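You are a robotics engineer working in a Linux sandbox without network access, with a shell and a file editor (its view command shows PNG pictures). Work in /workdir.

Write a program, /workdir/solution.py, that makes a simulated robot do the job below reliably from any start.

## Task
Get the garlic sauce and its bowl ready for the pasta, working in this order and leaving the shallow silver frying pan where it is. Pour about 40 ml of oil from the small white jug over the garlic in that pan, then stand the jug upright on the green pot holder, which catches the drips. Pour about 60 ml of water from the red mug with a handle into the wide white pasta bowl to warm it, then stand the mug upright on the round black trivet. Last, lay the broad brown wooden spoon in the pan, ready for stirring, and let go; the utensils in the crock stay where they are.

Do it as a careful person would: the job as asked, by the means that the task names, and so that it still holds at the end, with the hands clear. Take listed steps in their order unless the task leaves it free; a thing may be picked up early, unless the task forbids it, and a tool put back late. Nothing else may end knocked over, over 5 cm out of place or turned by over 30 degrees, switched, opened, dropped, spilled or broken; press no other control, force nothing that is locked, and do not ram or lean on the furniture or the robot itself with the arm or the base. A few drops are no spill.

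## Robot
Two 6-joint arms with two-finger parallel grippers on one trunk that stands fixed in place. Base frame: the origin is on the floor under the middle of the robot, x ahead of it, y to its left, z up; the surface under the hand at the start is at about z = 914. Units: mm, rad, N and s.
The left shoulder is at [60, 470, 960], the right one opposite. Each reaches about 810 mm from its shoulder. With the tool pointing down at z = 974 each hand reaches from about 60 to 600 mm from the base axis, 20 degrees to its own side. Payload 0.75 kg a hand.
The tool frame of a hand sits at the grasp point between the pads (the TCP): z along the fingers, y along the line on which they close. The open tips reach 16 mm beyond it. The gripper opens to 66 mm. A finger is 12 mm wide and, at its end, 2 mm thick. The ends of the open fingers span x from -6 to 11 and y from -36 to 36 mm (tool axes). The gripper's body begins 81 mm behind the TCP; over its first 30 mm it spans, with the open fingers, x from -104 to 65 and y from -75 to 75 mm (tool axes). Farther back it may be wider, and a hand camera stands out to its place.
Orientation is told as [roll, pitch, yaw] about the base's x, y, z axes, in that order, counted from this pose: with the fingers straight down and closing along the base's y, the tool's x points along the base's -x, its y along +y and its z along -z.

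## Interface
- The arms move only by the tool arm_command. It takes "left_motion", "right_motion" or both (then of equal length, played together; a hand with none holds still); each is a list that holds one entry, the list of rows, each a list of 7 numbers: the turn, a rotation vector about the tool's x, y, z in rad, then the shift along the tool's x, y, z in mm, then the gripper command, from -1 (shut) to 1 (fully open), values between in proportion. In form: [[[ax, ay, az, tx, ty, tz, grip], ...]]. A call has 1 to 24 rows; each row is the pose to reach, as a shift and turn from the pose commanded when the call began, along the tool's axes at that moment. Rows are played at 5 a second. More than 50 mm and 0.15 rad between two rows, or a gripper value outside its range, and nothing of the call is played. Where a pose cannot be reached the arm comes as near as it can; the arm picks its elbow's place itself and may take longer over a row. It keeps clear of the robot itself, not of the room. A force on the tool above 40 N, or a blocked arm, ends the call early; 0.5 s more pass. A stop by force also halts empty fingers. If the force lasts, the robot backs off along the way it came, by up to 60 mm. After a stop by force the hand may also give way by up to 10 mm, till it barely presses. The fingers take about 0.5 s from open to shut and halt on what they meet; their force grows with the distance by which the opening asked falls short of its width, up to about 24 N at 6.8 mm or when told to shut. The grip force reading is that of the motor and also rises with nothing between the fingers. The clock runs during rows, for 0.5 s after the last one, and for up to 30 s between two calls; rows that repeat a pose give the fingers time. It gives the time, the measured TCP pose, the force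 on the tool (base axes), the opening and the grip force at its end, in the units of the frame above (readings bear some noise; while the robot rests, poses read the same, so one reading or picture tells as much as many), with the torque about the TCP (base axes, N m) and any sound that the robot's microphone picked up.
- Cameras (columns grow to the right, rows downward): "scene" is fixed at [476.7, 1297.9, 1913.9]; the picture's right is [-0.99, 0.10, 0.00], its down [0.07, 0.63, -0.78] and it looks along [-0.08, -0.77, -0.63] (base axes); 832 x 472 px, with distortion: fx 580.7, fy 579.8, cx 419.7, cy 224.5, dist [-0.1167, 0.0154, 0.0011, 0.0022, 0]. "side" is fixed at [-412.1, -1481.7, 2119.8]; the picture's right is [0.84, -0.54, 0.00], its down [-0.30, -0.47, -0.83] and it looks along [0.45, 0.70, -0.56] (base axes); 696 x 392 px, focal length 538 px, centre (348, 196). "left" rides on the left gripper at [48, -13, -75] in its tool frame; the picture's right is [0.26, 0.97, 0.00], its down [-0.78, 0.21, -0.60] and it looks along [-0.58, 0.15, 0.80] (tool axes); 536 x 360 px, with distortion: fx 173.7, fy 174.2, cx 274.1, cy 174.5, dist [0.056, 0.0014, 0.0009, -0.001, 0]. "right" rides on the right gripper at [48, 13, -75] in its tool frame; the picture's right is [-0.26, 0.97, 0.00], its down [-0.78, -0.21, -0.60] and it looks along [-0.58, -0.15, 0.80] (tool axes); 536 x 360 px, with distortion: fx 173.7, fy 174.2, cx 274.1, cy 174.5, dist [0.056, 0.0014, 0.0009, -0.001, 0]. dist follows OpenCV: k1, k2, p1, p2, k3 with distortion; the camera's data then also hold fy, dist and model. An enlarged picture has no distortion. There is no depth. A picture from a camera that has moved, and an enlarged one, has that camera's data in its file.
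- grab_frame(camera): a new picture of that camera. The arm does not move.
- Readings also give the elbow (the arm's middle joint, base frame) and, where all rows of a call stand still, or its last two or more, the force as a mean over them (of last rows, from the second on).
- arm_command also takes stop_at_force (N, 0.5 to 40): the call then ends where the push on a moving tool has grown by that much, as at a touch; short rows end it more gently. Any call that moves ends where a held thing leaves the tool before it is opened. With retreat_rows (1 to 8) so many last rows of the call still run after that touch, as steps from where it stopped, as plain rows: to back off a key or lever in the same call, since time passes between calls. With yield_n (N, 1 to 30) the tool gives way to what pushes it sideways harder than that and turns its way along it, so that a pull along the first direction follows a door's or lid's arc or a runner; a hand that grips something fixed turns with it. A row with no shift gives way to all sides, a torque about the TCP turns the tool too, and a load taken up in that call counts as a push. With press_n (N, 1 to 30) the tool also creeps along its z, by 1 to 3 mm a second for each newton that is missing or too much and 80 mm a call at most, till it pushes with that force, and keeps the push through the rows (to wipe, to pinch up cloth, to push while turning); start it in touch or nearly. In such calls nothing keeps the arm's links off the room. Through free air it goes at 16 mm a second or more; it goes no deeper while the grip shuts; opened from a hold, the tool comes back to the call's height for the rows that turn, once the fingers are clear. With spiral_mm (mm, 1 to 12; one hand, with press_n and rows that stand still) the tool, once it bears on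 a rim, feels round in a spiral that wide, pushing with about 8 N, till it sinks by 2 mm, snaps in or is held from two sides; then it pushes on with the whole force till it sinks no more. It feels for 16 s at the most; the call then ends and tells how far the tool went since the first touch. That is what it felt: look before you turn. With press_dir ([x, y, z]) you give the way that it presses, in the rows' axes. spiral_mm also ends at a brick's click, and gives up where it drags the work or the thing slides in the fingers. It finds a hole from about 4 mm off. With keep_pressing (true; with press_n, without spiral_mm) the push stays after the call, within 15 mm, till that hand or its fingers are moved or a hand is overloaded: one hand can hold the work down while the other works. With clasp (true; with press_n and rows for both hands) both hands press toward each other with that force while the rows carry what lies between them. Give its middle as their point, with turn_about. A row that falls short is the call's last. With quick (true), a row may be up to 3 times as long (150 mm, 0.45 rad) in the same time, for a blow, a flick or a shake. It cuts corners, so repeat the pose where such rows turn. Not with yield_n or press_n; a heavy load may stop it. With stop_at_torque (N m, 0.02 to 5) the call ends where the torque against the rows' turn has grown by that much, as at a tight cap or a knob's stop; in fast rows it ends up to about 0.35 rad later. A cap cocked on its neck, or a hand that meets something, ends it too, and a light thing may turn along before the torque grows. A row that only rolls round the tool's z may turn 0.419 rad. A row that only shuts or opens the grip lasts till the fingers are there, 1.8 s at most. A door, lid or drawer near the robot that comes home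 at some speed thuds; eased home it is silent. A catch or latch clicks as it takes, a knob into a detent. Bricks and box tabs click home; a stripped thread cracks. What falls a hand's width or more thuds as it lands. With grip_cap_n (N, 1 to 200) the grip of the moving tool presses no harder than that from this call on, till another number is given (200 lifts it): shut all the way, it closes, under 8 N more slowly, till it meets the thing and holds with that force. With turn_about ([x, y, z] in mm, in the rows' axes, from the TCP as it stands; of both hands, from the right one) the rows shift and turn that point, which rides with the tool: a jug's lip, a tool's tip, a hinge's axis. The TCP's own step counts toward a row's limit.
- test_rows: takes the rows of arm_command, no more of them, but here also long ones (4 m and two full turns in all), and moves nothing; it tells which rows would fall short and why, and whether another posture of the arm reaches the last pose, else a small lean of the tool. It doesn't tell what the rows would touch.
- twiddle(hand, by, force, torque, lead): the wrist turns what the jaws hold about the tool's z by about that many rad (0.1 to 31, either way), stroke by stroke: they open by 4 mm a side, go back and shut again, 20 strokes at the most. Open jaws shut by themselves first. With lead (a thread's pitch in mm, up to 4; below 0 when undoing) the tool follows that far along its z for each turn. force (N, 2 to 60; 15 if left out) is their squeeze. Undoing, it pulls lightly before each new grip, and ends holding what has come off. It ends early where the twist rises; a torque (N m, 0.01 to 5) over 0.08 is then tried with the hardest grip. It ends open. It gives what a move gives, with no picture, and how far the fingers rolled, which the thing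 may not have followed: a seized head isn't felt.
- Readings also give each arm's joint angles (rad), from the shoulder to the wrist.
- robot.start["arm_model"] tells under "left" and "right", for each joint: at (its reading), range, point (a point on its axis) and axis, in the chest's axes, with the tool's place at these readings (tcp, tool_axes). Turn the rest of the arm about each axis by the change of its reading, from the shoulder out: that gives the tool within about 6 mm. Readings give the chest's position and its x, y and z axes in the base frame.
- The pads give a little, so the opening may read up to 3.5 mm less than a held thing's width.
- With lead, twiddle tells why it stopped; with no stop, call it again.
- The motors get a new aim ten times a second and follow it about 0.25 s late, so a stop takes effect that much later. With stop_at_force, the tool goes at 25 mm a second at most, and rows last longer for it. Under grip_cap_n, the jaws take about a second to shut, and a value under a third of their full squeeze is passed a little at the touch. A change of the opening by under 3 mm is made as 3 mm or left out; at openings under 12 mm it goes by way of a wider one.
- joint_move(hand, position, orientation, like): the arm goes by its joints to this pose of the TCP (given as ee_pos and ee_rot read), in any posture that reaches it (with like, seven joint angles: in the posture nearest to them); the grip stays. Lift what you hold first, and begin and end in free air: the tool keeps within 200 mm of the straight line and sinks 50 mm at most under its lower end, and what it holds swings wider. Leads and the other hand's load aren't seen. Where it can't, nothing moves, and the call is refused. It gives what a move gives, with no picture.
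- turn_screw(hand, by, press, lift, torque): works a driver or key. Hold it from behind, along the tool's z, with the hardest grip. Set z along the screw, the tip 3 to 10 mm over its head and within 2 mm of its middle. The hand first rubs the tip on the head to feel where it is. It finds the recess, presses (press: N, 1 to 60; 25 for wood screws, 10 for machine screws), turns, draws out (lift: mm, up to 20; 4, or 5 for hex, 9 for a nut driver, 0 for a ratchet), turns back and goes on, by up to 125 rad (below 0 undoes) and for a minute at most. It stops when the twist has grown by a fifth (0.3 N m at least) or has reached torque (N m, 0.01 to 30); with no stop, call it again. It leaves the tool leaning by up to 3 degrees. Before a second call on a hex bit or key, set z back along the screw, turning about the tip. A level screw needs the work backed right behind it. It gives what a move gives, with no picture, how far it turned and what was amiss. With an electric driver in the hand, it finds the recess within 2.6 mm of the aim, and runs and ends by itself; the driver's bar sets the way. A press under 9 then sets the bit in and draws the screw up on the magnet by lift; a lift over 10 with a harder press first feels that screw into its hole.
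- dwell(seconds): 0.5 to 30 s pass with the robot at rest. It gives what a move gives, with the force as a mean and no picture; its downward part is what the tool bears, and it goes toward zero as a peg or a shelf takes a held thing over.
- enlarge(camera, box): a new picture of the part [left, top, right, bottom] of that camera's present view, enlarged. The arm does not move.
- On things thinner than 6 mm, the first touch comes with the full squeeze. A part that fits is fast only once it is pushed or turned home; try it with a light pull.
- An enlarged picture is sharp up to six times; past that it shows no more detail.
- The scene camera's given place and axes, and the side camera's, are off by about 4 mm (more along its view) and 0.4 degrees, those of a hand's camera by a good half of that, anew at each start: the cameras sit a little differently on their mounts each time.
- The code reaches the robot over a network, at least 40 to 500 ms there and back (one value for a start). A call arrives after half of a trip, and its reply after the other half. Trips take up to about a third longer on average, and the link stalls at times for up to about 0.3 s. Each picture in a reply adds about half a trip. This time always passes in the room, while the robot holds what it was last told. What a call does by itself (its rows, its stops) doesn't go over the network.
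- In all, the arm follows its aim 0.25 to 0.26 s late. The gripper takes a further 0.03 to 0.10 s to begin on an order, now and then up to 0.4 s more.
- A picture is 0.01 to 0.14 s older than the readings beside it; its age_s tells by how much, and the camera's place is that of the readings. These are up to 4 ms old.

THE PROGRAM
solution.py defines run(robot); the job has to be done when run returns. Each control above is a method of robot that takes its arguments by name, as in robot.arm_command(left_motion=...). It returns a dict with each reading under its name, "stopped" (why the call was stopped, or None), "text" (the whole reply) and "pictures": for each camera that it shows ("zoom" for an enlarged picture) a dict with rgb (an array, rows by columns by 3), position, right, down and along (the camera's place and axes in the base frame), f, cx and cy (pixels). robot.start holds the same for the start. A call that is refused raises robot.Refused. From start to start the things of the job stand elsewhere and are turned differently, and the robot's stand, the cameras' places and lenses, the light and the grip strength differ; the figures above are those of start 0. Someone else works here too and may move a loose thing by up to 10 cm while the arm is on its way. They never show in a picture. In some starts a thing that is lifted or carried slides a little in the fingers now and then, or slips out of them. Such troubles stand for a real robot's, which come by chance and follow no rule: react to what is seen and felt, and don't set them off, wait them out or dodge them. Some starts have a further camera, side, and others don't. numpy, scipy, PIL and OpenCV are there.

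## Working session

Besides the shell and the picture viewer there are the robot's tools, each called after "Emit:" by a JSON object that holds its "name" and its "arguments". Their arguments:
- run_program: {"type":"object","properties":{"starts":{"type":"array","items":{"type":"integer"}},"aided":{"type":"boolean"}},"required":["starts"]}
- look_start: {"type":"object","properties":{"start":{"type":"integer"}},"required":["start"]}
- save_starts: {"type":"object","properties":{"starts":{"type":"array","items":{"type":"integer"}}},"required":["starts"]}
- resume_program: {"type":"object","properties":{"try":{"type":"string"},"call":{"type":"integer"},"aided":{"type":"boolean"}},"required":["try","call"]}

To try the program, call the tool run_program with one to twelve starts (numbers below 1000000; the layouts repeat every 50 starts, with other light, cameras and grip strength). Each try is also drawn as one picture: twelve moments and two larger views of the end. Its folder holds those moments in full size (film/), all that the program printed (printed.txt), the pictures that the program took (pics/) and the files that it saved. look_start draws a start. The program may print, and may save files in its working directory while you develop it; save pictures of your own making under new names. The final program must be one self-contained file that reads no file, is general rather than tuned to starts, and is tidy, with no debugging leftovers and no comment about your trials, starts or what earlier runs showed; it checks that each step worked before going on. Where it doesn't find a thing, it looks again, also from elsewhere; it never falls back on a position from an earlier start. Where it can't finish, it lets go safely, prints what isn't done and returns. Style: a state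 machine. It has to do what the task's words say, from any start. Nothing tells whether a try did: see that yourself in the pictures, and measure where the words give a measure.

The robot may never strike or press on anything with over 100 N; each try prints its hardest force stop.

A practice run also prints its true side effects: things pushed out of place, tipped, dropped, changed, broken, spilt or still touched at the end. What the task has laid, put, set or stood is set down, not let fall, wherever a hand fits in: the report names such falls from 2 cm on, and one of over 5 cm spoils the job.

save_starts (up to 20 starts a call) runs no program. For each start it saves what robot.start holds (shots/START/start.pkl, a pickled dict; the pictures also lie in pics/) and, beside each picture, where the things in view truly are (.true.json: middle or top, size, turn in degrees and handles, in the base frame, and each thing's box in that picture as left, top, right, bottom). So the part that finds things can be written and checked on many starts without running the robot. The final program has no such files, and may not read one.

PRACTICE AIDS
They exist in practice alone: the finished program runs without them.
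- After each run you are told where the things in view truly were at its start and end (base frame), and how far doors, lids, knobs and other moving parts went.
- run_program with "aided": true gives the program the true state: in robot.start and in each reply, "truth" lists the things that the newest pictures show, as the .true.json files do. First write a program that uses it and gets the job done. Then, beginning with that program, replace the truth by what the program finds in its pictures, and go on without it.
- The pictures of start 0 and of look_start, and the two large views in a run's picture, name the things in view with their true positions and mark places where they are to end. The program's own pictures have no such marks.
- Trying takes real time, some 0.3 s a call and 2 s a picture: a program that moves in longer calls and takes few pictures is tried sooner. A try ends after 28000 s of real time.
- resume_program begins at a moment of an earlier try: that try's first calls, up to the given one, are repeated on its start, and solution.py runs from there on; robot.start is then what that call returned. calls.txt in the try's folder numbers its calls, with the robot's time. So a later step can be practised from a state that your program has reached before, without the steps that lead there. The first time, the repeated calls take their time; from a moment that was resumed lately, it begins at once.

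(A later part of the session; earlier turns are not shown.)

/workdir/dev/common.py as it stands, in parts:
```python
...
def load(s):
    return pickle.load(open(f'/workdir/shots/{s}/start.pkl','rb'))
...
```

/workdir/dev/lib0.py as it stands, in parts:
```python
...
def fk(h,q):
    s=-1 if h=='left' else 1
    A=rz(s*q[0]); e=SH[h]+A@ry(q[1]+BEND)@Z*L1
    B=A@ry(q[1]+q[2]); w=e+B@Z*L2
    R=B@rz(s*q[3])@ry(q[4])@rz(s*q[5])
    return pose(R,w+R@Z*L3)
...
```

View /workdir/viz/g.png

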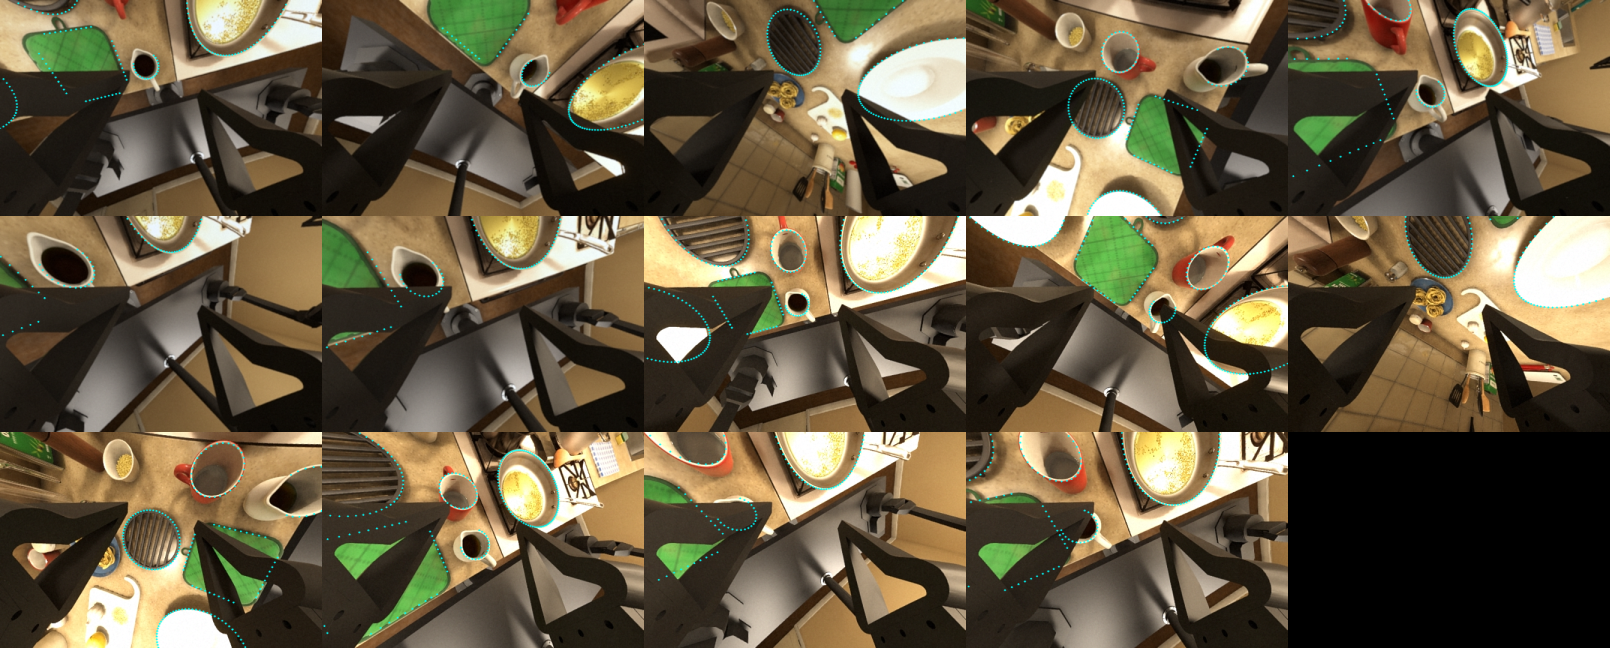

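```bash
cd /workdir/dev; cat > herr2.py <<'E'
from circ import *
out=pickle.load(open('herr.pkl','rb'))
def jac(h,q):
    A=fk(h,q); J=[]
    for i in range(6):
        B=fk(h,q+1e-5*np.eye(6)[i]); J.append(np.r_[Rot.from_matrix(B[:3,:3]@A[:3,:3].T).as_rotvec(),(B-A)[:3,3]]/1e-5)
    return np.array(J).T
for s in (3,17):
    D=[o for o in out if o[0]==s and o[5]>45 and not (s==3 and abs(o[1][5]+2.3)<.1 and abs(o[1][0]-.8)<.1)]
    W=np.array([Rot.from_matrix(B[:3,:3]@A[:3,:3].T).as_rotvec() for _,q,A,B,*r in D]); P=np.array([(B-A)[:3,3] for _,q,A,B,*r in D]); J=np.array([jac('left',o[1]) for o in D]); R=np.array([o[2][:3,:3] for o in D]); I=np.tile(np.eye(3),(len(D),1,1))
    def ls(name,A,b,lam,k):
        A=A.reshape(-1,A.shape[-1]); x=np.linalg.solve(A.T@A+lam*np.eye(A.shape[1]),A.T@b.ravel()); print(s,name,x*k,'rms',(b-(A@x).reshape(b.shape)).std(0)*k)
    ls('rot joints',J[:,:3],W,.01,57.3); ls('rot world',I,W,.01,57.3); ls('rot world+tool',np.concatenate([I,R],2),W,.01,57.3)
    ls('pos tool',R,P,.01,1); ls('pos tool+world',np.concatenate([R,I],2),P,.01,1); ls('pos joints+tool',np.concatenate([J[:,3:]/57.3,R],2),P,.05,1)
    A=np.concatenate([np.concatenate([J[:,:3]*4,0*R,0*R,4*R],2),np.concatenate([J[:,3:]/57.3,R,I,0*R],2)],1); ls('all',A,np.concatenate([W*57.3*4,P],1),.05,1)
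E
python3 herr2.py
```

```text
3 rot joints [ 0.44 -0.03 -0.03 -1.22 -1.    1.2 ] rms [0.54 0.51 0.18]
3 rot world [ 0.23 -1.12  0.77] rms [0.52 0.61 0.54]
3 rot world+tool [ 0.84 -1.51 -0.14 -0.26 -0.09 -1.27] rms [0.48 0.43 0.39]
3 pos tool [-1.59  2.2   0.39] rms [2.67 2.49 3.41]
3 pos tool+world [-3.33  1.64  5.19 -2.32 -1.14  5.12] rms [2.84 1.09 3.36]
3 pos joints+tool [ 0.46 -2.31  1.88 -0.63 -2.51 -0.   -3.21  1.68  9.93] rms [2.61 1.31 1.91]
3 all [ 0.01 -0.94  0.7  -1.08 -1.07  0.09 -3.26  1.53  6.23 -2.54 -4.32  1.73 -0.26 -0.22 -0.74] rms [2.32 1.79 0.69 2.45 0.94 2.29]
17 rot joints [ 2.58  0.49  0.49 -7.12 -0.25 -0.87] rms [0.57 0.83 0.62]
17 rot world [ 6.5  -2.9  -1.51] rms [0.99 1.66 1.05]
17 rot world+tool [ 6.3  -2.43  0.12 -0.69  0.53  1.75] rms [0.79 1.48 1.07]
17 pos tool [0.58 5.75 1.96] rms [3.86 3.62 6.34]
17 pos tool+world [-2.08  6.99  0.45  4.74 -1.1   0.79] rms [3.68 3.05 6.31]
17 pos joints+tool [ 2.21  0.53 -0.75 -6.08 -0.22 -0.   -1.48  6.18  1.22] rms [3.34 2.34 3.  ]
17 all [ 2.11 -0.08  0.99 -6.71 -0.29 -0.43 -2.53  6.02  3.14  2.5  -5.02  9.11  0.36 -0.23  0.92] rms [2.27 2.99 2.57 3.17 2.13 2.23]
```

```bash
cd /workdir; ls; ls dev runs; cat dev/common.py; cat dev/lib0.py
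```

```text
dev
pics
runs
shots
solution.py
start0
viz
dev:
circ.py
common.py
e1.py
e2.py
e3.py
e4.py
fit0.py
herr.pkl
herr.py
herr2.py
jugfit.pkl
jugviews.pkl
lib0.py
shape.py
shape2.py

runs:
003_start0
004_start1
005_start8
006_start8
007_start1
007_start17
008_start17
008_start3
009_start17
009_start3
import pickle, json, glob, os, numpy as np, cv2
def load(s):
    return pickle.load(open(f'/workdir/shots/{s}/start.pkl','rb'))
def truth(s):
    out={}
    for f in sorted(glob.glob(f'/workdir/shots/{s}/pics/*.true.json')):
        for t in json.load(open(f))['things']:
            k=t['name']
            if k=='burner grate': k+=str(t['centre'][:2])
            out.setdefault(k,t)
    return out
def starts():
    return sorted(int(os.path.basename(p)) for p in glob.glob('/workdir/shots/*'))
def save(name,rgb):
    cv2.imwrite('/workdir/viz/'+name,np.ascontiguousarray(rgb[:,:,::-1]))
def grid(ims,n):
    h=max(i.shape[0] for i in ims); w=max(i.shape[1] for i in ims)
    rows=(len(ims)+n-1)//n
    G=np.zeros((rows*h,n*w,3),np.uint8)
    for k,i in enumerate(ims):
        G[(k//n)*h:(k//n)*h+i.shape[0],(k%n)*w:(k%n)*w+i.shape[1]]=i
    return G
def label(im,t):
    im=np.ascontiguousarray(im).copy()
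    cv2.putText(im,str(t),(5,18),0,0.6,(0,0,0),4); cv2.putText(im,str(t),(5,18),0,0.6,(0,255,255),1)
    return im
def rd(p): return cv2.imread(p)[:,:,::-1].copy()
def rpic(p):
    d=json.load(open(p[:-4]+'.json')); d={k:(np.array(v) if isinstance(v,list) else v) for k,v in d.items()}; d['rgb']=rd(p); return d
def lastrun(k=-1): return sorted(glob.glob('/workdir/runs/*'))[k]
def rlog(k=-1):
    p=lastrun(k) if k<0 else glob.glob(f'/workdir/runs/{k:03d}_*')[0]
    return pickle.load(open(glob.glob(p+'/**/log.pkl',recursive=True)[0],'rb'))
def dlog(d): return pickle.load(open(glob.glob('/workdir/runs/'+d+'/log.pkl')[0],'rb'))
import numpy as np, cv2, pickle, time
from scipy.spatial.transform import Rotation as Rot
np.set_printoptions(precision=2,suppress=True,linewidth=150)
DOWN=np.diag([-1.,1,-1])
Z=np.array([0,0,1.])
def rv(v): return Rot.from_rotvec(v).as_matrix()
def rx(a): return rv([a,0,0])
def ry(a): return rv([0,a,0])
def rz(a): return rv([0,0,a])
def pose(R=np.eye(3),p=(0,0,0)):
    T=np.eye(4);T[:3,:3]=R;T[:3,3]=p;return T
inv=np.linalg.inv
def unit(v): v=np.asarray(v,float); return v/np.linalg.norm(v)
def frame(z,y):
    z=unit(z); y=unit(np.asarray(y,float)-z*np.dot(y,z)); return np.column_stack([np.cross(y,z),y,z])
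def reading(r,h): return pose(Rot.from_euler('xyz',r[h+'_ee_rot']).as_matrix()@DOWN,r[h+'_ee_pos'])
SH={'left':np.array([60,470,960.]),'right':np.array([60,-470,960.])}
L1,L2,L3,BEND=305.9,300.,199.7,0.1960
LO=np.array([-3.054,-1.815,0.035,-3.054,-1.8326,-3.054]);HI=np.array([3.054,1.2217,3.107,3.054,2.199,3.054])
def fk(h,q):
    s=-1 if h=='left' else 1
    A=rz(s*q[0]); e=SH[h]+A@ry(q[1]+BEND)@Z*L1
    B=A@ry(q[1]+q[2]); w=e+B@Z*L2
    R=B@rz(s*q[3])@ry(q[4])@rz(s*q[5])
    return pose(R,w+R@Z*L3)
def ik(h,T):
    s=-1 if h=='left' else 1
    w=T[:3,3]-L3*T[:3,2]-SH[h]; d=np.linalg.norm(w)
    c=(d*d-L1*L1-L2*L2)/(2*L1*L2)
    if abs(c)>1: return []
    e=np.arccos(c); az=np.arctan2(w[1],w[0])
    up=np.arctan2(np.hypot(w[0],w[1]),w[2])-np.arctan2(L2*np.sin(e),L1+L2*c)
    M=(rz(az)@ry(up+e)).T@T[:3,:3]; out=[]
    for g in (1,-1):
        b=g*np.arccos(np.clip(M[2,2],-1,1)); a=np.arctan2(g*M[1,2],g*M[0,2]); cc=np.arctan2(g*M[2,1],-g*M[2,0])
        q=np.array([s*az,up-BEND,e+BEND,s*a,b,s*cc])
        if (q>LO).all() and (q<HI).all(): out.append(q)
    return out
def joints(r,h): return np.delete(np.array(r[h+'_joint angles']),2)
def interp(A,B,t):
    return pose(A[:3,:3]@rv(t*Rot.from_matrix(A[:3,:3].T@B[:3,:3]).as_rotvec()),A[:3,3]+t*(B[:3,3]-A[:3,3]))
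def ang(A,B): return Rot.from_matrix(A[:3,:3].T@B[:3,:3]).magnitude()
def project(pic,P):
    P=np.atleast_2d(P)-pic['position']; z=P@pic['along']; x=P@pic['right']/z; y=P@pic['down']/z
    if 'dist' in pic:
        k1,k2,p1,p2,k3=pic['dist']; r=x*x+y*y; g=1+r*(k1+r*(k2+r*k3))
        x,y=x*g+2*p1*x*y+p2*(r+2*x*x),y*g+p1*(r+2*y*y)+2*p2*x*y
    return np.column_stack([pic['f']*x+pic['cx'],pic.get('fy',pic['f'])*y+pic['cy']])
class Bot:
    def __init__(s,robot):
        s.rb=robot; s.r=robot.start; s.cmd={h:reading(s.r,h) for h in SH}; s.grip={h:1. for h in SH}; s.log=[]; s.cams=dict(robot.start.get('pictures',{}))
    def at(s,h): return reading(s.r,h)
    def jump(s,h,T,q=None):
        if q is None:
            c=ik(h,T); q0=joints(s.r,h); q=min(c,key=lambda q:np.abs(q-q0).sum())
        s.r=s.rb.joint_move(hand=h,position=T[:3,3].tolist(),orientation=Rot.from_matrix(T[:3,:3]@DOWN).as_euler('xyz').tolist(),like=np.insert(q,2,0).tolist())
        s.cmd[h]=T.copy()
        if s.r['stopped']: print('STOP',s.r['stopped'])
    def move(s,h,Ts,grip=None,mm=30,rad=.1,hold=0,**kw):
        if grip is not None: s.grip[h]=grip
        if isinstance(Ts,np.ndarray) and Ts.ndim==2: Ts=[Ts]
        P=[];A=s.cmd[h]
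        for B in Ts:
            n=int(max(1,np.ceil(max(np.linalg.norm(A[:3,3]-B[:3,3])/mm,ang(A,B)/rad))))
            P+=[interp(A,B,(i+1)/n) for i in range(n)];A=B
        P+=[A]*hold
        for i in range(0,len(P),24):
            I=inv(s.cmd[h]); rows=[]
            for T in P[i:i+24]:
                D=I@T; rows.append([*Rot.from_matrix(D[:3,:3]).as_rotvec(),*D[:3,3],s.grip[h]])
            s.r=s.rb.arm_command(**{h+'_motion':[np.array(rows).tolist()]},**kw); s.cmd[h]=P[i:i+24][-1]
            if s.r['stopped']:
                print('STOP',s.r['stopped']); s.cmd[h]=s.at(h); return False
        return True
    def keep(s,r,tag):
        p=list(r['pictures'].values())[0]
        s.log.append(dict(tag=tag,pic=p,truth=r.get('truth'),read={k:v for k,v in s.r.items() if k not in('pictures','truth','text')},cmd={h:T.copy() for h,T in s.cmd.items()}))
        return p
    def grab(s,c,tag=''):
        p=s.keep(s.rb.grab_frame(camera=c),tag); s.cams[c]=p; return p
    def view(s,c):
        p=dict(s.cams[c])
        if c in SH:
            M=inv(reading(s.rb.start,c))@pose(np.column_stack([s.rb.start['pictures'][c][k] for k in('right','down','along')]),s.rb.start['pictures'][c]['position'])
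            C=s.at(c)@M; p.update(right=C[:3,0],down=C[:3,1],along=C[:3,2],position=C[:3,3])
        return p
    def zoom(s,c,P,rad,tag=''):
        p=s.view(c); P=np.asarray(P,float)
        uv=project(p,np.array([P+rad*k*p[a] for a in('right','down') for k in(1,-1)])); H,W=p['rgb'].shape[:2]
        b=np.r_[uv.min(0),uv.max(0)]; b=np.clip(b,0,[W,H,W,H])
        return s.keep(s.rb.enlarge(camera=c,box=[int(x) for x in b]),tag)
    def truth(s): return {t['name']:t for t in s.rb.dwell(seconds=.5)['truth']}
    def dump(s): pickle.dump(s.log,open('log.pkl','wb'))
def axis_of(t,off):
    a=np.radians(t['yaw']); return np.array([*(np.array(t['centre'][:2])-off*np.array([np.cos(a),np.sin(a)])),t['foot_top_z'][0]]),a
def mount(robot,c):
    p=robot.start['pictures'][c]
    return inv(reading(robot.start,c))@pose(np.column_stack([p[k] for k in('right','down','along')]),p['position'])
def look_pose(robot,h,eye,target,q0=None,off=np.radians(12)):
    M=mount(robot,h); a=unit(np.asarray(target,float)-eye); best=None
    for roll in np.radians(np.arange(0,360,15)):
        y=unit(np.cross(a,[.3,.9,.1])); R=frame(a,y)@rz(roll)@rx(-off)
        T=pose(R,eye)@inv(M)
        low=min((T@np.r_[p,1])[2] for p in ([0,36,16],[0,-36,16],[-104,75,-81],[-104,-75,-81],[65,75,-81],[65,-75,-81]))
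        for q in ik(h,T):
            m=min(np.minimum(q-LO,HI-q).min(),.3)+min(low,1080)/200
            if best is None or m>best[0]: best=(m,T,q,low)
    return best[1:]
def settle(b,h,T,n=2,**kw):
    for i in range(n):
        A=b.at(h); C=b.cmd[h].copy()
        C[:3,3]+=.8*(T[:3,3]-A[:3,3]); C[:3,:3]=rv(.8*Rot.from_matrix(T[:3,:3]@A[:3,:3].T).as_rotvec())@C[:3,:3]
        b.move(h,C,hold=1,**kw)
def shift(T,d): return pose(T[:3,:3],T[:3,3]+d)
def about(T,p,v): return pose(rv(v)@T[:3,:3],p+rv(v)@(T[:3,3]-p))
def handle_grasp(x,z,pitch,flip):
    return pose(ry(pitch)@DOWN@rz(np.pi*flip),[x,0,z])
def rim_grasp(r,z,phi,lean,flip):
    return pose(rz(phi))@pose(rx(lean)@rz(np.pi/2)@DOWN@rz(np.pi*flip),[r,0,z])
def neck_grasp(z,phi,lean,flip):
    return pose(rz(phi))@pose(rx(lean)@rz(np.pi/2)@DOWN@rz(np.pi*flip),[0,0,z])
def trial(b,h,name,off,G,opening,tag,tilts):
    t=b.truth()[name]; c,a=axis_of(t,off); O=pose(rz(a),c); T=O@G
    pre=shift(T,[0,0,75])
    if not ik(h,T) or not ik(h,pre): print(tag,'no ik'); return
    b.move(h,b.cmd[h],grip=opening); b.jump(h,pre); settle(b,h,pre,1)
    off0=b.cmd[h]@inv(pre)
    b.move(h,off0@T,mm=15); settle(b,h,T,2)
    def rep(w):
        t=b.truth().get(name); A=b.at(h)@inv(G); b.grab(h,tag+' '+w)
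        cc=(A@[off,0,50 if off==17 else 47.5,1])[:3]
        print(tag,w,'gap',b.r[h+'_finger_gap'],b.r[h+'_grip_force'],'F',b.r[h+'_contact_force'],'pred',cc.round(0),'tilt %.0f yaw %.0f'%(np.degrees(np.arccos(A[2,2])),np.degrees(np.arctan2(A[1,0],A[0,0]))),'true',t and (t['centre'],t['tilt'],t['yaw']))
    rep('open')
    b.move(h,b.cmd[h],grip=-1,hold=4); rep('shut'); C0=b.cmd[h].copy()
    U=shift(C0,[0,0,110]); b.move(h,U,mm=15); rep('lift')
    for d in tilts:
        b.move(h,about(U,U[:3,3],O[:3,:3]@np.radians(d)),rad=.08,hold=5); rep(str(d)); b.move(h,U,rad=.08)
    rep('back')
    b.move(h,C0,mm=12); rep('down')
    b.move(h,b.cmd[h],grip=opening,hold=3); b.move(h,shift(b.cmd[h],[0,0,100]))
def trial(b,h,name,off,mk,opening,tag,tilts):
    t=b.truth()[name]; c,a=axis_of(t,off); O=pose(rz(a),c)
    if t['tilt']>3: return
    best=None
    for G in mk:
        T=O@G; pre=shift(T,[0,0,75])
        if ik(h,T) and ik(h,pre) and ik(h,shift(T,[0,0,110])): best=G; break
    if best is None: print(tag,'no ik'); return
    b.move(h,b.cmd[h],grip=opening); b.jump(h,pre); settle(b,h,pre,1)
    b.move(h,shift(b.cmd[h],[0,0,-70]),mm=15); settle(b,h,T,2)
    def rep(w,pic=True):
        t=b.truth().get(name); A=b.at(h)@inv(G)
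        if pic: b.grab(h,tag+' '+w)
        cc=(A@[off,0,50 if off==17 else 47.5,1])[:3]
        print(tag,w,'gap',b.r[h+'_finger_gap'],'pred',cc.round(0),'tilt %.0f yaw %.0f'%(np.degrees(np.arccos(A[2,2])),np.degrees(np.arctan2(A[1,0],A[0,0]))),'true',t and (t['centre'],t['tilt'],t['yaw']))
        return t['tilt'] if t else 0
    rep('open',False)
    b.move(h,b.cmd[h],grip=-1,hold=4); rep('shut'); C0=b.cmd[h].copy()
    b.move(h,shift(C0,[0,0,35]),mm=10)
    if rep('lift0',False)<15:
        U=shift(C0,[0,0,110]); b.move(h,U,mm=15); rep('lift')
        for d in tilts:
            P=about(U,U[:3,3],(O@G)[:3,1]*0+O[:3,:3]@np.radians(d))
            if not ik(h,P): print('no ik',d); continue
            b.move(h,P,rad=.08,hold=5); rep(str(d)); b.move(h,U,rad=.08)
        rep('back')
    b.move(h,C0,mm=12); rep('down',False)
    b.move(h,b.cmd[h],grip=opening,hold=3); b.move(h,shift(b.cmd[h],[0,0,100]))
```

```bash
cd /workdir; cat dev/fit0.py; cat dev/herr.py; cat dev/herr2.py; cat dev/circ.py
```

```text
from lib0 import *
from common import *
from scipy.optimize import least_squares
from scipy.interpolate import PchipInterpolator as PC
def campose(p): return pose(np.column_stack([p[k] for k in('right','down','along')]),p['position'])
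def withpose(p,C):
    p=dict(p); p.update(right=C[:3,0],down=C[:3,1],along=C[:3,2],position=C[:3,3]); return p
def tf(T,P): return P@T[:3,:3].T+T[:3,3]
def circle(r,z,n=72,a0=0,a1=2*np.pi):
    a=np.linspace(a0,a1,n,endpoint=False); c,s=np.cos(a),np.sin(a)
    return np.column_stack([r*c,r*s,z+0*a]),np.column_stack([-s,c,0*a])
def feat(rgb,sig=1.):
    f=np.log(cv2.GaussianBlur(rgb.astype(np.float32),(0,0),sig)+12)
    l=f.mean(2); return np.dstack([l,2.5*(f[...,0]-f[...,1]),2.5*(f[...,1]-f[...,2])])
def normals(pic,P,D):
    uv=project(pic,P); t=project(pic,P+.2*D)-uv; t/=np.linalg.norm(t,axis=1)[:,None]+1e-9
    return uv,np.column_stack([-t[:,1],t[:,0]])
def profiles(F,uv,n,span,step=.5):
    s=np.arange(-span,span+1e-6,step); g=(uv[:,None]+n[:,None]*s[None,:,None]).astype(np.float32)
    return s,cv2.remap(F,g[...,0],g[...,1],cv2.INTER_LINEAR,borderMode=cv2.BORDER_REPLICATE)
def snap(F,uv,n,span):
    s,pr=profiles(F,uv,n,span); g=np.linalg.norm(np.gradient(pr,axis=1),axis=2)*2
    k=np.clip((g*np.exp(-.5*(s/span*1.2)**2)).argmax(1),1,len(s)-2); i=np.arange(len(k))
    a,b,c=g[i,k-1],g[i,k],g[i,k+1]; d=np.clip((a-c)/(2*(a-2*b+c)-1e-9),-1,1)
    H,W=F.shape[:2]; ins=(uv[:,0]>3)&(uv[:,0]<W-3)&(uv[:,1]>3)&(uv[:,1]<H-3)
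    return uv+n*(s[k]+.5*d)[:,None],np.minimum(b/.05,1)*ins*(b>=a)*(b>=c)
def draw(pic,P,col=(0,255,255),k=1,im=None):
    if im is None: im=cv2.resize(pic['rgb'],None,fx=k,fy=k,interpolation=cv2.INTER_CUBIC)
    for u in project(pic,P):
        if np.abs(u).max()<5000: cv2.circle(im,tuple(np.round(((u+.5)*k-.5)*8).astype(int)),8,col,-1,cv2.LINE_AA,3)
    return im
def ortho(pic,z,x0,x1,y0,y1,st):
    X,Y=np.meshgrid(np.arange(x0,x1,st),np.arange(y0,y1,st),indexing='ij')
    uv=project(pic,np.column_stack([X.ravel(),Y.ravel(),np.full(X.size,z)])).astype(np.float32).reshape(*X.shape,2)
    return cv2.remap(pic['rgb'],uv[...,0],uv[...,1],cv2.INTER_LINEAR)
from circ import *
g=np.array([477,-103,133,977,115.5,958,89.8,928.4,92.5,-11])
def truepose(p,T,o,names=None):
    F=feat(p['rgb'],1.); M=model(T,o,g); P,D=[np.vstack(a) for a in zip(*[v for k,v in M.items() if names is None or k in names])]
    d=P-p['position']; ok=d@p['along']>.45*np.linalg.norm(d,axis=1); P,D=P[ok],D[ok]
    F2=feat(p['rgb'],1.8); gx=cv2.Sobel(F2,cv2.CV_32F,1,0)/8; gy=cv2.Sobel(F2,cv2.CV_32F,0,1)/8; uv0,n=normals(p,P,D); H,W=F.shape[:2]
    dark=cv2.dilate((cv2.GaussianBlur(p['rgb'],(0,0),3).max(2)<40).astype(np.uint8),np.ones((3,3)))
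    rng=np.random.default_rng(0); arm=p['along']*90
    def score(x):
        uv=np.round(project(cam(p,x),P)).astype(int); k=(uv>=0).all(1)&(uv<[W,H]).all(1); u,v=uv[k].T
        return (np.minimum(np.linalg.norm(gx[v,u]*n[k,:1]+gy[v,u]*n[k,1:],axis=1),.08)-np.minimum(np.linalg.norm(gx[v,u]*n[k,1:]-gy[v,u]*n[k,:1],axis=1),.08)).sum()
    X=rng.normal(size=(2500,6))*([.06]*3+[5]*3); X[:,3:]-=np.cross(X[:,:3],arm)
    for it in range(6):
        S=np.array([score(x) for x in X]); E=X[np.argsort(-S)[:20]]; X=np.vstack([E,np.repeat(E,25,0)+rng.normal(size=(500,6))*([.015]*3+[3]*3)*.75**it])
    x=E[0]
    for span in (4,3,2,2):
        uv,n=normals(cam(p,x),P,D); e,w=snap(F,uv,n,span)
        r=least_squares(lambda x:np.r_[((project(cam(p,x),P)-e)*n).sum(1)*w,x[:3]/.2,x[3:]/30],x,loss='cauchy',f_scale=.5,x_scale=[.004]*3+[3]*3); x=r.x
    sd=np.sqrt(np.diag(inv(r.jac.T@r.jac)))*.7
    return x,np.degrees(sd[:3].max()),((np.abs(r.fun[:-6])<.7)&(w>.5)).sum(),P
if __name__=='__main__':
  out=[];G=[]
  for s in (3,17):
    for l in dlog(f'009_start{s}')[2:]:
        p=l['pic']; x,sd,k,P=truepose(p,truth(s),off(s)); A=reading(l['read'],'left'); B=campose(cam(p,x))@inv(campose(p))@A
        w=Rot.from_matrix(A[:3,:3].T@B[:3,:3]).as_rotvec()
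        print(s,joints(l['read'],'left').round(1),'rot world',np.degrees(x[:3]).round(1),'tool',np.degrees(w).round(1),'tcp',(B-A)[:3,3].round(0),'sd %.2f'%sd,k)
        out.append((s,joints(l['read'],'left'),A,B,sd,k,p)); G.append(cv2.resize(draw(cam(p,x),P),None,fx=.6,fy=.6,interpolation=cv2.INTER_AREA))
  pickle.dump(out,open('herr.pkl','wb')); save('g.png',grid(G[::2],5))
from circ import *
out=pickle.load(open('herr.pkl','rb'))
def jac(h,q):
    A=fk(h,q); J=[]
    for i in range(6):
        B=fk(h,q+1e-5*np.eye(6)[i]); J.append(np.r_[Rot.from_matrix(B[:3,:3]@A[:3,:3].T).as_rotvec(),(B-A)[:3,3]]/1e-5)
    return np.array(J).T
for s in (3,17):
    D=[o for o in out if o[0]==s and o[5]>45 and not (s==3 and abs(o[1][5]+2.3)<.1 and abs(o[1][0]-.8)<.1)]
    W=np.array([Rot.from_matrix(B[:3,:3]@A[:3,:3].T).as_rotvec() for _,q,A,B,*r in D]); P=np.array([(B-A)[:3,3] for _,q,A,B,*r in D]); J=np.array([jac('left',o[1]) for o in D]); R=np.array([o[2][:3,:3] for o in D]); I=np.tile(np.eye(3),(len(D),1,1))
    def ls(name,A,b,lam,k):
        A=A.reshape(-1,A.shape[-1]); x=np.linalg.solve(A.T@A+lam*np.eye(A.shape[1]),A.T@b.ravel()); print(s,name,x*k,'rms',(b-(A@x).reshape(b.shape)).std(0)*k)
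    ls('rot joints',J[:,:3],W,.01,57.3); ls('rot world',I,W,.01,57.3); ls('rot world+tool',np.concatenate([I,R],2),W,.01,57.3)
    ls('pos tool',R,P,.01,1); ls('pos tool+world',np.concatenate([R,I],2),P,.01,1); ls('pos joints+tool',np.concatenate([J[:,3:]/57.3,R],2),P,.05,1)
    A=np.concatenate([np.concatenate([J[:,:3]*4,0*R,0*R,4*R],2),np.concatenate([J[:,3:]/57.3,R,I,0*R],2)],1); ls('all',A,np.concatenate([W*57.3*4,P],1),.05,1)
from fit0 import *
def off(s): return np.array(truth(s)['frying pan']['centre'])-[429,-192,978]
def model(T,o,g):
    """edges of known things; g = pan x,y,r,z, bowl r,z, trivet r,z"""
    out={}
    def put(n,c,r,z,k): P,D=circle(r,z,k); out[n]=(P+[c[0],c[1],0],D)
    put('pan',np.array(g[:2])+o[:2],g[2],g[3],90); put('bowl',T['pasta bowl']['centre'],g[4],g[5],80); put('trivet',T['trivet']['centre'],g[6],g[7],60)
    M,a=axis_of(T['mug'],19); put('mug',M,38,1009,30); J,a=axis_of(T['milk jug'],17)
    P,D=circle(30.3,1013.5,20,a-2.2,a+2.2); out['jug']=(P+[J[0],J[1],0],D)
    t=T['pot holder']; a=np.radians(t['yaw']); R=rz(a); u=np.linspace(-55,55,10); P=[];D=[]
    for k in range(4):
        Rk=R@rz(k*np.pi/2); P.append(np.column_stack([u,0*u+g[8],0*u+920])@Rk.T+R@[0,g[9],0]+[*t['centre'][:2],0]); D.append(np.tile(Rk[:,0],(10,1)))
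    out['holder']=(np.vstack(P),np.vstack(D))
    return out
def cam(pic,x):
    C=campose(pic); return withpose(pic,pose(rv(x[:3])@C[:3,:3],C[:3,3]+x[3:]))
if __name__=='__main__':
    g=np.array([477,-103,132,983,114,958,90,929,90,-10.]); V=[]
    for s in (1,2,3,4,7,8,13,14,18,22,23,24,25,29,6,39):
        for c in ('scene','side'):
            p=load(s)['pictures'][c]; V.append([p,feat(p['rgb'],.7),truth(s),off(s),np.zeros(6)])
    for span in (6,5,4,3,2,2,1.5):
        A=[]
        for v in V:
            p,F,T,o,x=v; cat=lambda g:[np.vstack(a) for a in zip(*model(T,o,g).values())]
            P,D=cat(g); uv,n=normals(cam(p,x),P,D); e,w=snap(F,uv,n,span)
            f=lambda x,P:np.r_[((project(cam(p,x),P)-e)*n).sum(1)*w,x[:3]/.004,x[3:]/3]
            r=least_squares(f,x,args=(P,),loss='cauchy',f_scale=span/5,x_scale=[.004]*3+[3]*3); v[4]=r.x
            Jg=np.column_stack([(f(r.x,cat(g+.1*np.eye(10)[i])[0])-r.fun)/.1 for i in range(10)]); Jx=np.column_stack([(f(r.x+1e-4*np.eye(6)[i],P)-r.fun)/1e-4 for i in range(6)])
            W=1/np.sqrt(1+(r.fun/(span/5))**2); W[-6:]=1; Jg*=W[:,None];Jx*=W[:,None]; Pj=np.eye(len(W))-Jx@np.linalg.pinv(Jx); A.append((Pj@Jg,Pj@(r.fun*W)))
        g-=np.linalg.lstsq(np.vstack([a for a,b in A]),np.concatenate([b for a,b in A]),rcond=None)[0]; print(g)
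    X=np.array([v[4] for v in V]); print(np.degrees(X[:,:3].std(0)),X[:,3:].std(0),X[:,3:].mean(0))
```

```bash
cd /workdir; cat dev/shape.py dev/shape2.py; cat dev/e4.py; python3 -c "
import json
for t in json.load(open('shots/0/pics/000_scene.true.json'))['things']: print(t)
"; ls shots/0/pics
```

```text
from fit0 import *
KZ=np.array([0,4,12,22,32,42,54,66,78,88,99.])
KR=np.array([26,28.5,32,36,37.5,37,34,30.5,28.5,29,30.5])
def jug_curves(sh,C):
    r=PC(KZ,sh[:11]); S,w,zs,ztop,rtop=sh[11:16]
    rho=np.hypot(C[0],C[1]); pc=np.arctan2(C[1],C[0]); P=[];D=[]
    z=np.linspace(3,97,40)
    for g in (1,-1):
        f=lambda z:(lambda a:np.column_stack([r(z)*np.cos(a),r(z)*np.sin(a),z,a]))(pc+g*np.arccos(np.clip((r(z)-r(z,1)*(z-C[2]))/rho,-1,1)))
        A=f(z);B=f(z+.2); P.append(A[:,:3]); D.append((B-A)[:,:3]/(np.linalg.norm((B-A)[:,:3],axis=1)[:,None]))
    a=np.linspace(-np.pi,np.pi,90,endpoint=False)
    def rim(a,dr): 
        q=rtop+dr+S*np.exp(-(a/w)**2); return np.column_stack([-q*np.cos(a),-q*np.sin(a),ztop+0*a])
    P.append(rim(a,0));D.append((rim(a+.01,0)-rim(a,0))*3)
    p,d=circle(sh[0]+1,1,24,pc-1.3,pc+1.3);P.append(p);D.append(d)
    return np.vstack(P),np.vstack(D)
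def vispts(sh,C,P):
    r=PC(KZ,sh[:11]); t=np.linspace(3,110,50); d=C-P; d/=np.linalg.norm(d,axis=1)[:,None]
    Q=P[:,None]+d[:,None]*t[None,:,None]; z=Q[...,2]; a=np.arctan2(-Q[...,1],-Q[...,0])
    rr=r(np.clip(z,0,99))+sh[11]*np.exp(-(a/sh[12])**2)*np.clip((z-78)/22,0,1)**1.5
    return ~((z>0)&(z<98.5)&(np.hypot(Q[...,0],Q[...,1])<rr-.5)).any(1)
if __name__=='__main__':
    views=[]
    for k,s,idx in ((5,8,(0,2,3)),(4,1,(0,2,5,7,9))):
        L=rlog(k); t=truth(s)['milk jug']; J,a=axis_of(t,17)
        for i in idx: views.append([L[i]['pic'],pose(rz(a),J)])
    for p in (1,):
        J,a=axis_of(truth(0)['milk jug'],17); views.append([rpic(f'/workdir/runs/003_start0/pics/00{p}_zoom.png'),pose(rz(a),J)])
    sh=np.r_[KR,10,.42,80,99,30.5]
    V=[]
    for pic,O in views:
        pic=withpose(pic,inv(O)@campose(pic)); F=feat(pic['rgb'],1.2)
        P,D=jug_curves(sh,pic['position']); v=vispts(sh,pic['position'],P)
        gx=cv2.Sobel(F,cv2.CV_32F,1,0)/8; gy=cv2.Sobel(F,cv2.CV_32F,0,1)/8; best=None
        for dz in np.linspace(-.08,.08,9):
          for roll in (-.06,0,.06):
            C=campose(pic); C[:3,3]+=dz*(C[:3,3]-[0,0,60])*(pic['f']<1000); C[:3,:3]=C[:3,:3]@rz(roll*(pic['f']<1000)); q=withpose(pic,C)
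            uv,n=normals(q,P[v],D[v]); S=np.stack(np.meshgrid(np.arange(-60,61,2),np.arange(-60,61,2)),-1).reshape(-1,2)
            g=np.clip(np.round(uv[None]+S[:,None]).astype(int),0,[F.shape[1]-1,F.shape[0]-1])
            sc=np.minimum(np.linalg.norm(gx[g[...,1],g[...,0]]*n[None,:,0,None]+gy[g[...,1],g[...,0]]*n[None,:,1,None],axis=2),.06).mean(1)
            if best is None or sc.max()>best[0]: best=(sc.max(),C,S[sc.argmax()])
        C=best[1]; C[:3,:3]=C[:3,:3]@rv([best[2][1]/pic['f'],-best[2][0]/pic['f'],0])
        V.append([withpose(pic,C),F])
    pickle.dump(V,open('jugviews.pkl','wb'))
    G=[]
    for pic,F in V:
        P,D=jug_curves(sh,pic['position']); G.append(draw(pic,P[vispts(sh,pic['position'],P)])[:400,:640])
    save('a.png',grid(G,3))
from shape import *
V=pickle.load(open('jugviews.pkl','rb')); V=[V[i] for i in (2,3,4,8)]
sh=np.r_[KR,10,.42,80,99,30.5]; X=np.zeros((len(V),6))
def cam(pic,x):
    T=pose(np.eye(3),[0,0,50])@pose(rv(x[:3]),x[3:])@pose(np.eye(3),[0,0,-50]); return withpose(pic,T@campose(pic))
for span in (7,5,4,3,3,2.5):
    M=[]
    for (pic,F),x in zip(V,X):
        q=cam(pic,x); P,D=jug_curves(sh,q['position']); v=vispts(sh,q['position'],P)
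        a=np.arctan2(-P[:,1],-P[:,0]); v&=~((np.abs(a)<.9)&(P[:,2]>70)&(P[:,2]<98))
        uv,n=normals(q,P,D); e,w=snap(F,uv,n,span); 
        if pic['f']<1000: v[80:170]&=np.abs(np.abs(a[80:170])-np.pi/2)>1.2
        M.append((e,n,w*v))
    def res(p):
        s=p[:16]; out=[]
        for (pic,F),x,(e,n,w) in zip(V,p[16:].reshape(-1,6),M):
            q=cam(pic,x); P,D=jug_curves(s,q['position']); out.append(((project(q,P)-e)*n).sum(1)*w)
            if pic['f']>1000: out+=[x[:2]/.004,[x[3:]@pic['along']/3]]
            else: out+=[x[:3]/.05,x[3:]/10]
        out+=[np.diff(s[:11]-KR,2)/1.5,(s-sh)/5,[(s[10]-s[15])*5]]
        return np.concatenate(out)
    r=least_squares(res,np.r_[sh,X.ravel()],loss='soft_l1',f_scale=.5,x_scale=np.r_[np.ones(12),.05,1,1,1,np.tile([.02]*3+[1]*3,len(V))],max_nfev=15); sh=r.x[:16]; X=r.x[16:].reshape(-1,6)
    print(sh,np.median(np.abs(r.fun[r.fun!=0])))
print(X)
# side view resampled onto the handle plane
G=[]
for (pic,F),x in zip(V,X):
    q=cam(pic,x); U,W=np.meshgrid(np.arange(-50,85,.2),np.arange(110,-5,-.2))
    uv=project(q,np.column_stack([U.ravel(),0*U.ravel(),W.ravel()])).astype(np.float32).reshape(*U.shape,2)
    im=cv2.remap(pic['rgb'],uv[...,0],uv[...,1],cv2.INTER_CUBIC)
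    for g in range(-50,85,10): cv2.line(im,(int((g+50)*5),0),(int((g+50)*5),600),(0,255,255) if g else (255,0,255),1)
    for g in range(0,110,10): cv2.line(im,(0,int((110-g)*5)),(700,int((110-g)*5)),(0,255,255) if g%50 else (255,0,255),1)
    G.append(im)
pickle.dump((sh,[cam(p,x) for (p,F),x in zip(V,X)]),open('jugfit.pkl','wb'))
save('a.png',grid([G[0],G[3]],2))
def run(robot):
    b=Bot(robot); h='left'; T=b.truth()
    C=robot.start['pictures']['scene']['position']; P=np.array([470,430,1130.]); v=unit(P-C)
    for grip in (0,):
      b.move(h,b.cmd[h],grip=grip)
      for k in (0,1):
        done=False
        for a in np.radians([0,20,-20,40,-40,60,-60,80,-80]):
          for s in (1,-1):
            z=rv(v*a)@unit(np.cross(v,Z))*1.; z=z if z[0]>0 else -z
            R=frame(z,s*v if k else s*np.cross(v,z))
            if not done and ik(h,pose(R,P)) and z[2]<.1:
                b.jump(h,pose(R,P)); settle(b,h,pose(R,P),2); b.zoom('scene',P-90*z,130,'grip'); done=True
    b.move(h,b.cmd[h],grip=1)
    rng=np.random.default_rng(1); n=0
    while n<14:
        p=np.array([rng.uniform(300,560),rng.uniform(50,450),rng.uniform(1130,1230)]); az=np.arctan2(p[1]-470,p[0]-60)
        R=rz(az)@ry(-rng.uniform(0,1.1))@rx(rng.uniform(-.5,.5))@DOWN@rz(rng.uniform(-2.9,2.9))
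        q=ik(h,pose(R,p))
        if not q or (R@[-.58,.15,.8])[2]>-.6: continue
        try: b.jump(h,pose(R,p))
        except robot.Refused: continue
        b.grab(h,'wide'); n+=1
    b.dump()
{'name': 'milk jug', 'centre': [311.0, 117.0, 964.0], 'size': [115.0, 75.0, 100.0], 'yaw': -176.0, 'tilt': 0, 'foot_top_z': [914.0, 1014.0], 'handles': [[258.0, 113.0, 978.0]], 'box': [412, 194, 456, 237]}
{'name': 'frying pan', 'centre': [379.0, -242.0, 978.0], 'size': [468.0, 265.0, 88.0], 'yaw': -118.0, 'tilt': 0, 'foot_top_z': [934.0, 1022.0], 'handles': [[309.0, -373.0, 1008.0]], 'box': [338, 97, 430, 190]}
{'name': 'pot holder', 'centre': [335.0, 278.0, 920.0], 'size': [182.0, 201.0, 12.0], 'yaw': -86.0, 'tilt': 0, 'foot_top_z': [914.0, 926.0], 'box': [389, 243, 480, 302]}
{'name': 'mug', 'centre': [509.0, 79.0, 961.0], 'size': [116.0, 78.0, 95.0], 'yaw': -1.0, 'tilt': 0, 'foot_top_z': [914.0, 1009.0], 'handles': [[562.0, 78.0, 969.0]], 'box': [335, 189, 379, 234]}
{'name': 'pasta bowl', 'centre': [392.0, 549.0, 936.0], 'size': [230.0, 226.0, 45.0], 'yaw': 175.0, 'tilt': 0, 'foot_top_z': [914.0, 959.0], 'box': [365, 309, 477, 398]}
{'name': 'trivet', 'centre': [548.0, 265.0, 923.0], 'size': [180.0, 180.0, 18.0], 'yaw': 88.0, 'tilt': 0, 'foot_top_z': [914.0, 932.0], 'box': [307, 246, 381, 299]}
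{'name': 'wooden spoon', 'centre': [538.0, -544.0, 943.0], 'size': [305.0, 72.0, 10.0], 'yaw': -90.0, 'tilt': 21, 'foot_top_z': [922.0, 963.0], 'box': [336, 89, 357, 131]}
{'name': 'burner grate', 'centre': [422.0, -588.0, 922.0], 'size': [223.0, 230.0, 24.0], 'yaw': -90.0, 'tilt': 0, 'foot_top_z': [910.0, 934.0], 'box': [349, 88, 411, 125]}
{'name': 'front right burner knob', 'centre': [253.0, -569.0, 838.0], 'handles': [[243.0, -569.0, 838.0]], 'moves': 'turns', 'axis': [-1.0, 0.0, 0.0], 'pivot': [263.0, -569.0, 838.0], 'now': 0.0, 'shut_open': [0.0, 165.0]}
{'name': 'oven knob', 'centre': [253.0, -367.0, 838.0], 'handles': [[243.0, -367.0, 838.0]], 'moves': 'turns', 'axis': [-1.0, 0.0, 0.0], 'pivot': [263.0, -367.0, 838.0], 'now': 0.0, 'shut_open': [0.0, 265.0]}
{'name': 'stock pot lid', 'centre': [649.0, -588.0, 1094.0], 'size': [220.0, 220.0, 59.0], 'yaw': 0.0, 'tilt': 0, 'foot_top_z': [1064.0, 1124.0], 'handles': [[649.0, -588.0, 1118.0]], 'box': [279, 54, 344, 85]}
{'name': 'back right burner knob', 'centre': [253.0, -669.0, 838.0], 'handles': [[243.0, -669.0, 838.0]], 'moves': 'turns', 'axis': [-1.0, 0.0, 0.0], 'pivot': [263.0, -669.0, 838.0], 'now': 0.0, 'shut_open': [0.0, 165.0]}
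{'name': 'stock pot', 'centre': [649.0, -588.0, 1003.0], 'size': [278.0, 218.0, 137.0], 'yaw': 0.0, 'tilt': 0, 'foot_top_z': [934.0, 1071.0], 'handles': [[784.0, -588.0, 1041.0], [514.0, -588.0, 1041.0]], 'box': [271, 73, 352, 120]}
{'name': 'burner grate', 'centre': [422.0, -150.0, 922.0], 'size': [223.0, 230.0, 24.0], 'yaw': -90.0, 'tilt': 0, 'foot_top_z': [910.0, 934.0], 'box': [347, 171, 427, 199]}
{'name': 'spoon rest', 'centre': [661.0, -398.0, 930.0], 'size': [245.0, 118.0, 31.0], 'yaw': -1.0, 'tilt': 0, 'foot_top_z': [914.0, 945.0], 'box': [272, 124, 347, 144]}
{'name': 'burner grate', 'centre': [646.0, -588.0, 922.0], 'size': [223.0, 230.0, 24.0], 'yaw': 90.0, 'tilt': 0, 'foot_top_z': [910.0, 934.0], 'box': [282, 96, 345, 127]}
000_left.json
000_left.png
000_left.true.json
000_right.json
000_right.png
000_right.true.json
000_scene.json
000_scene.png
000_scene.true.json
000_side.json
000_side.png
000_side.true.json
```

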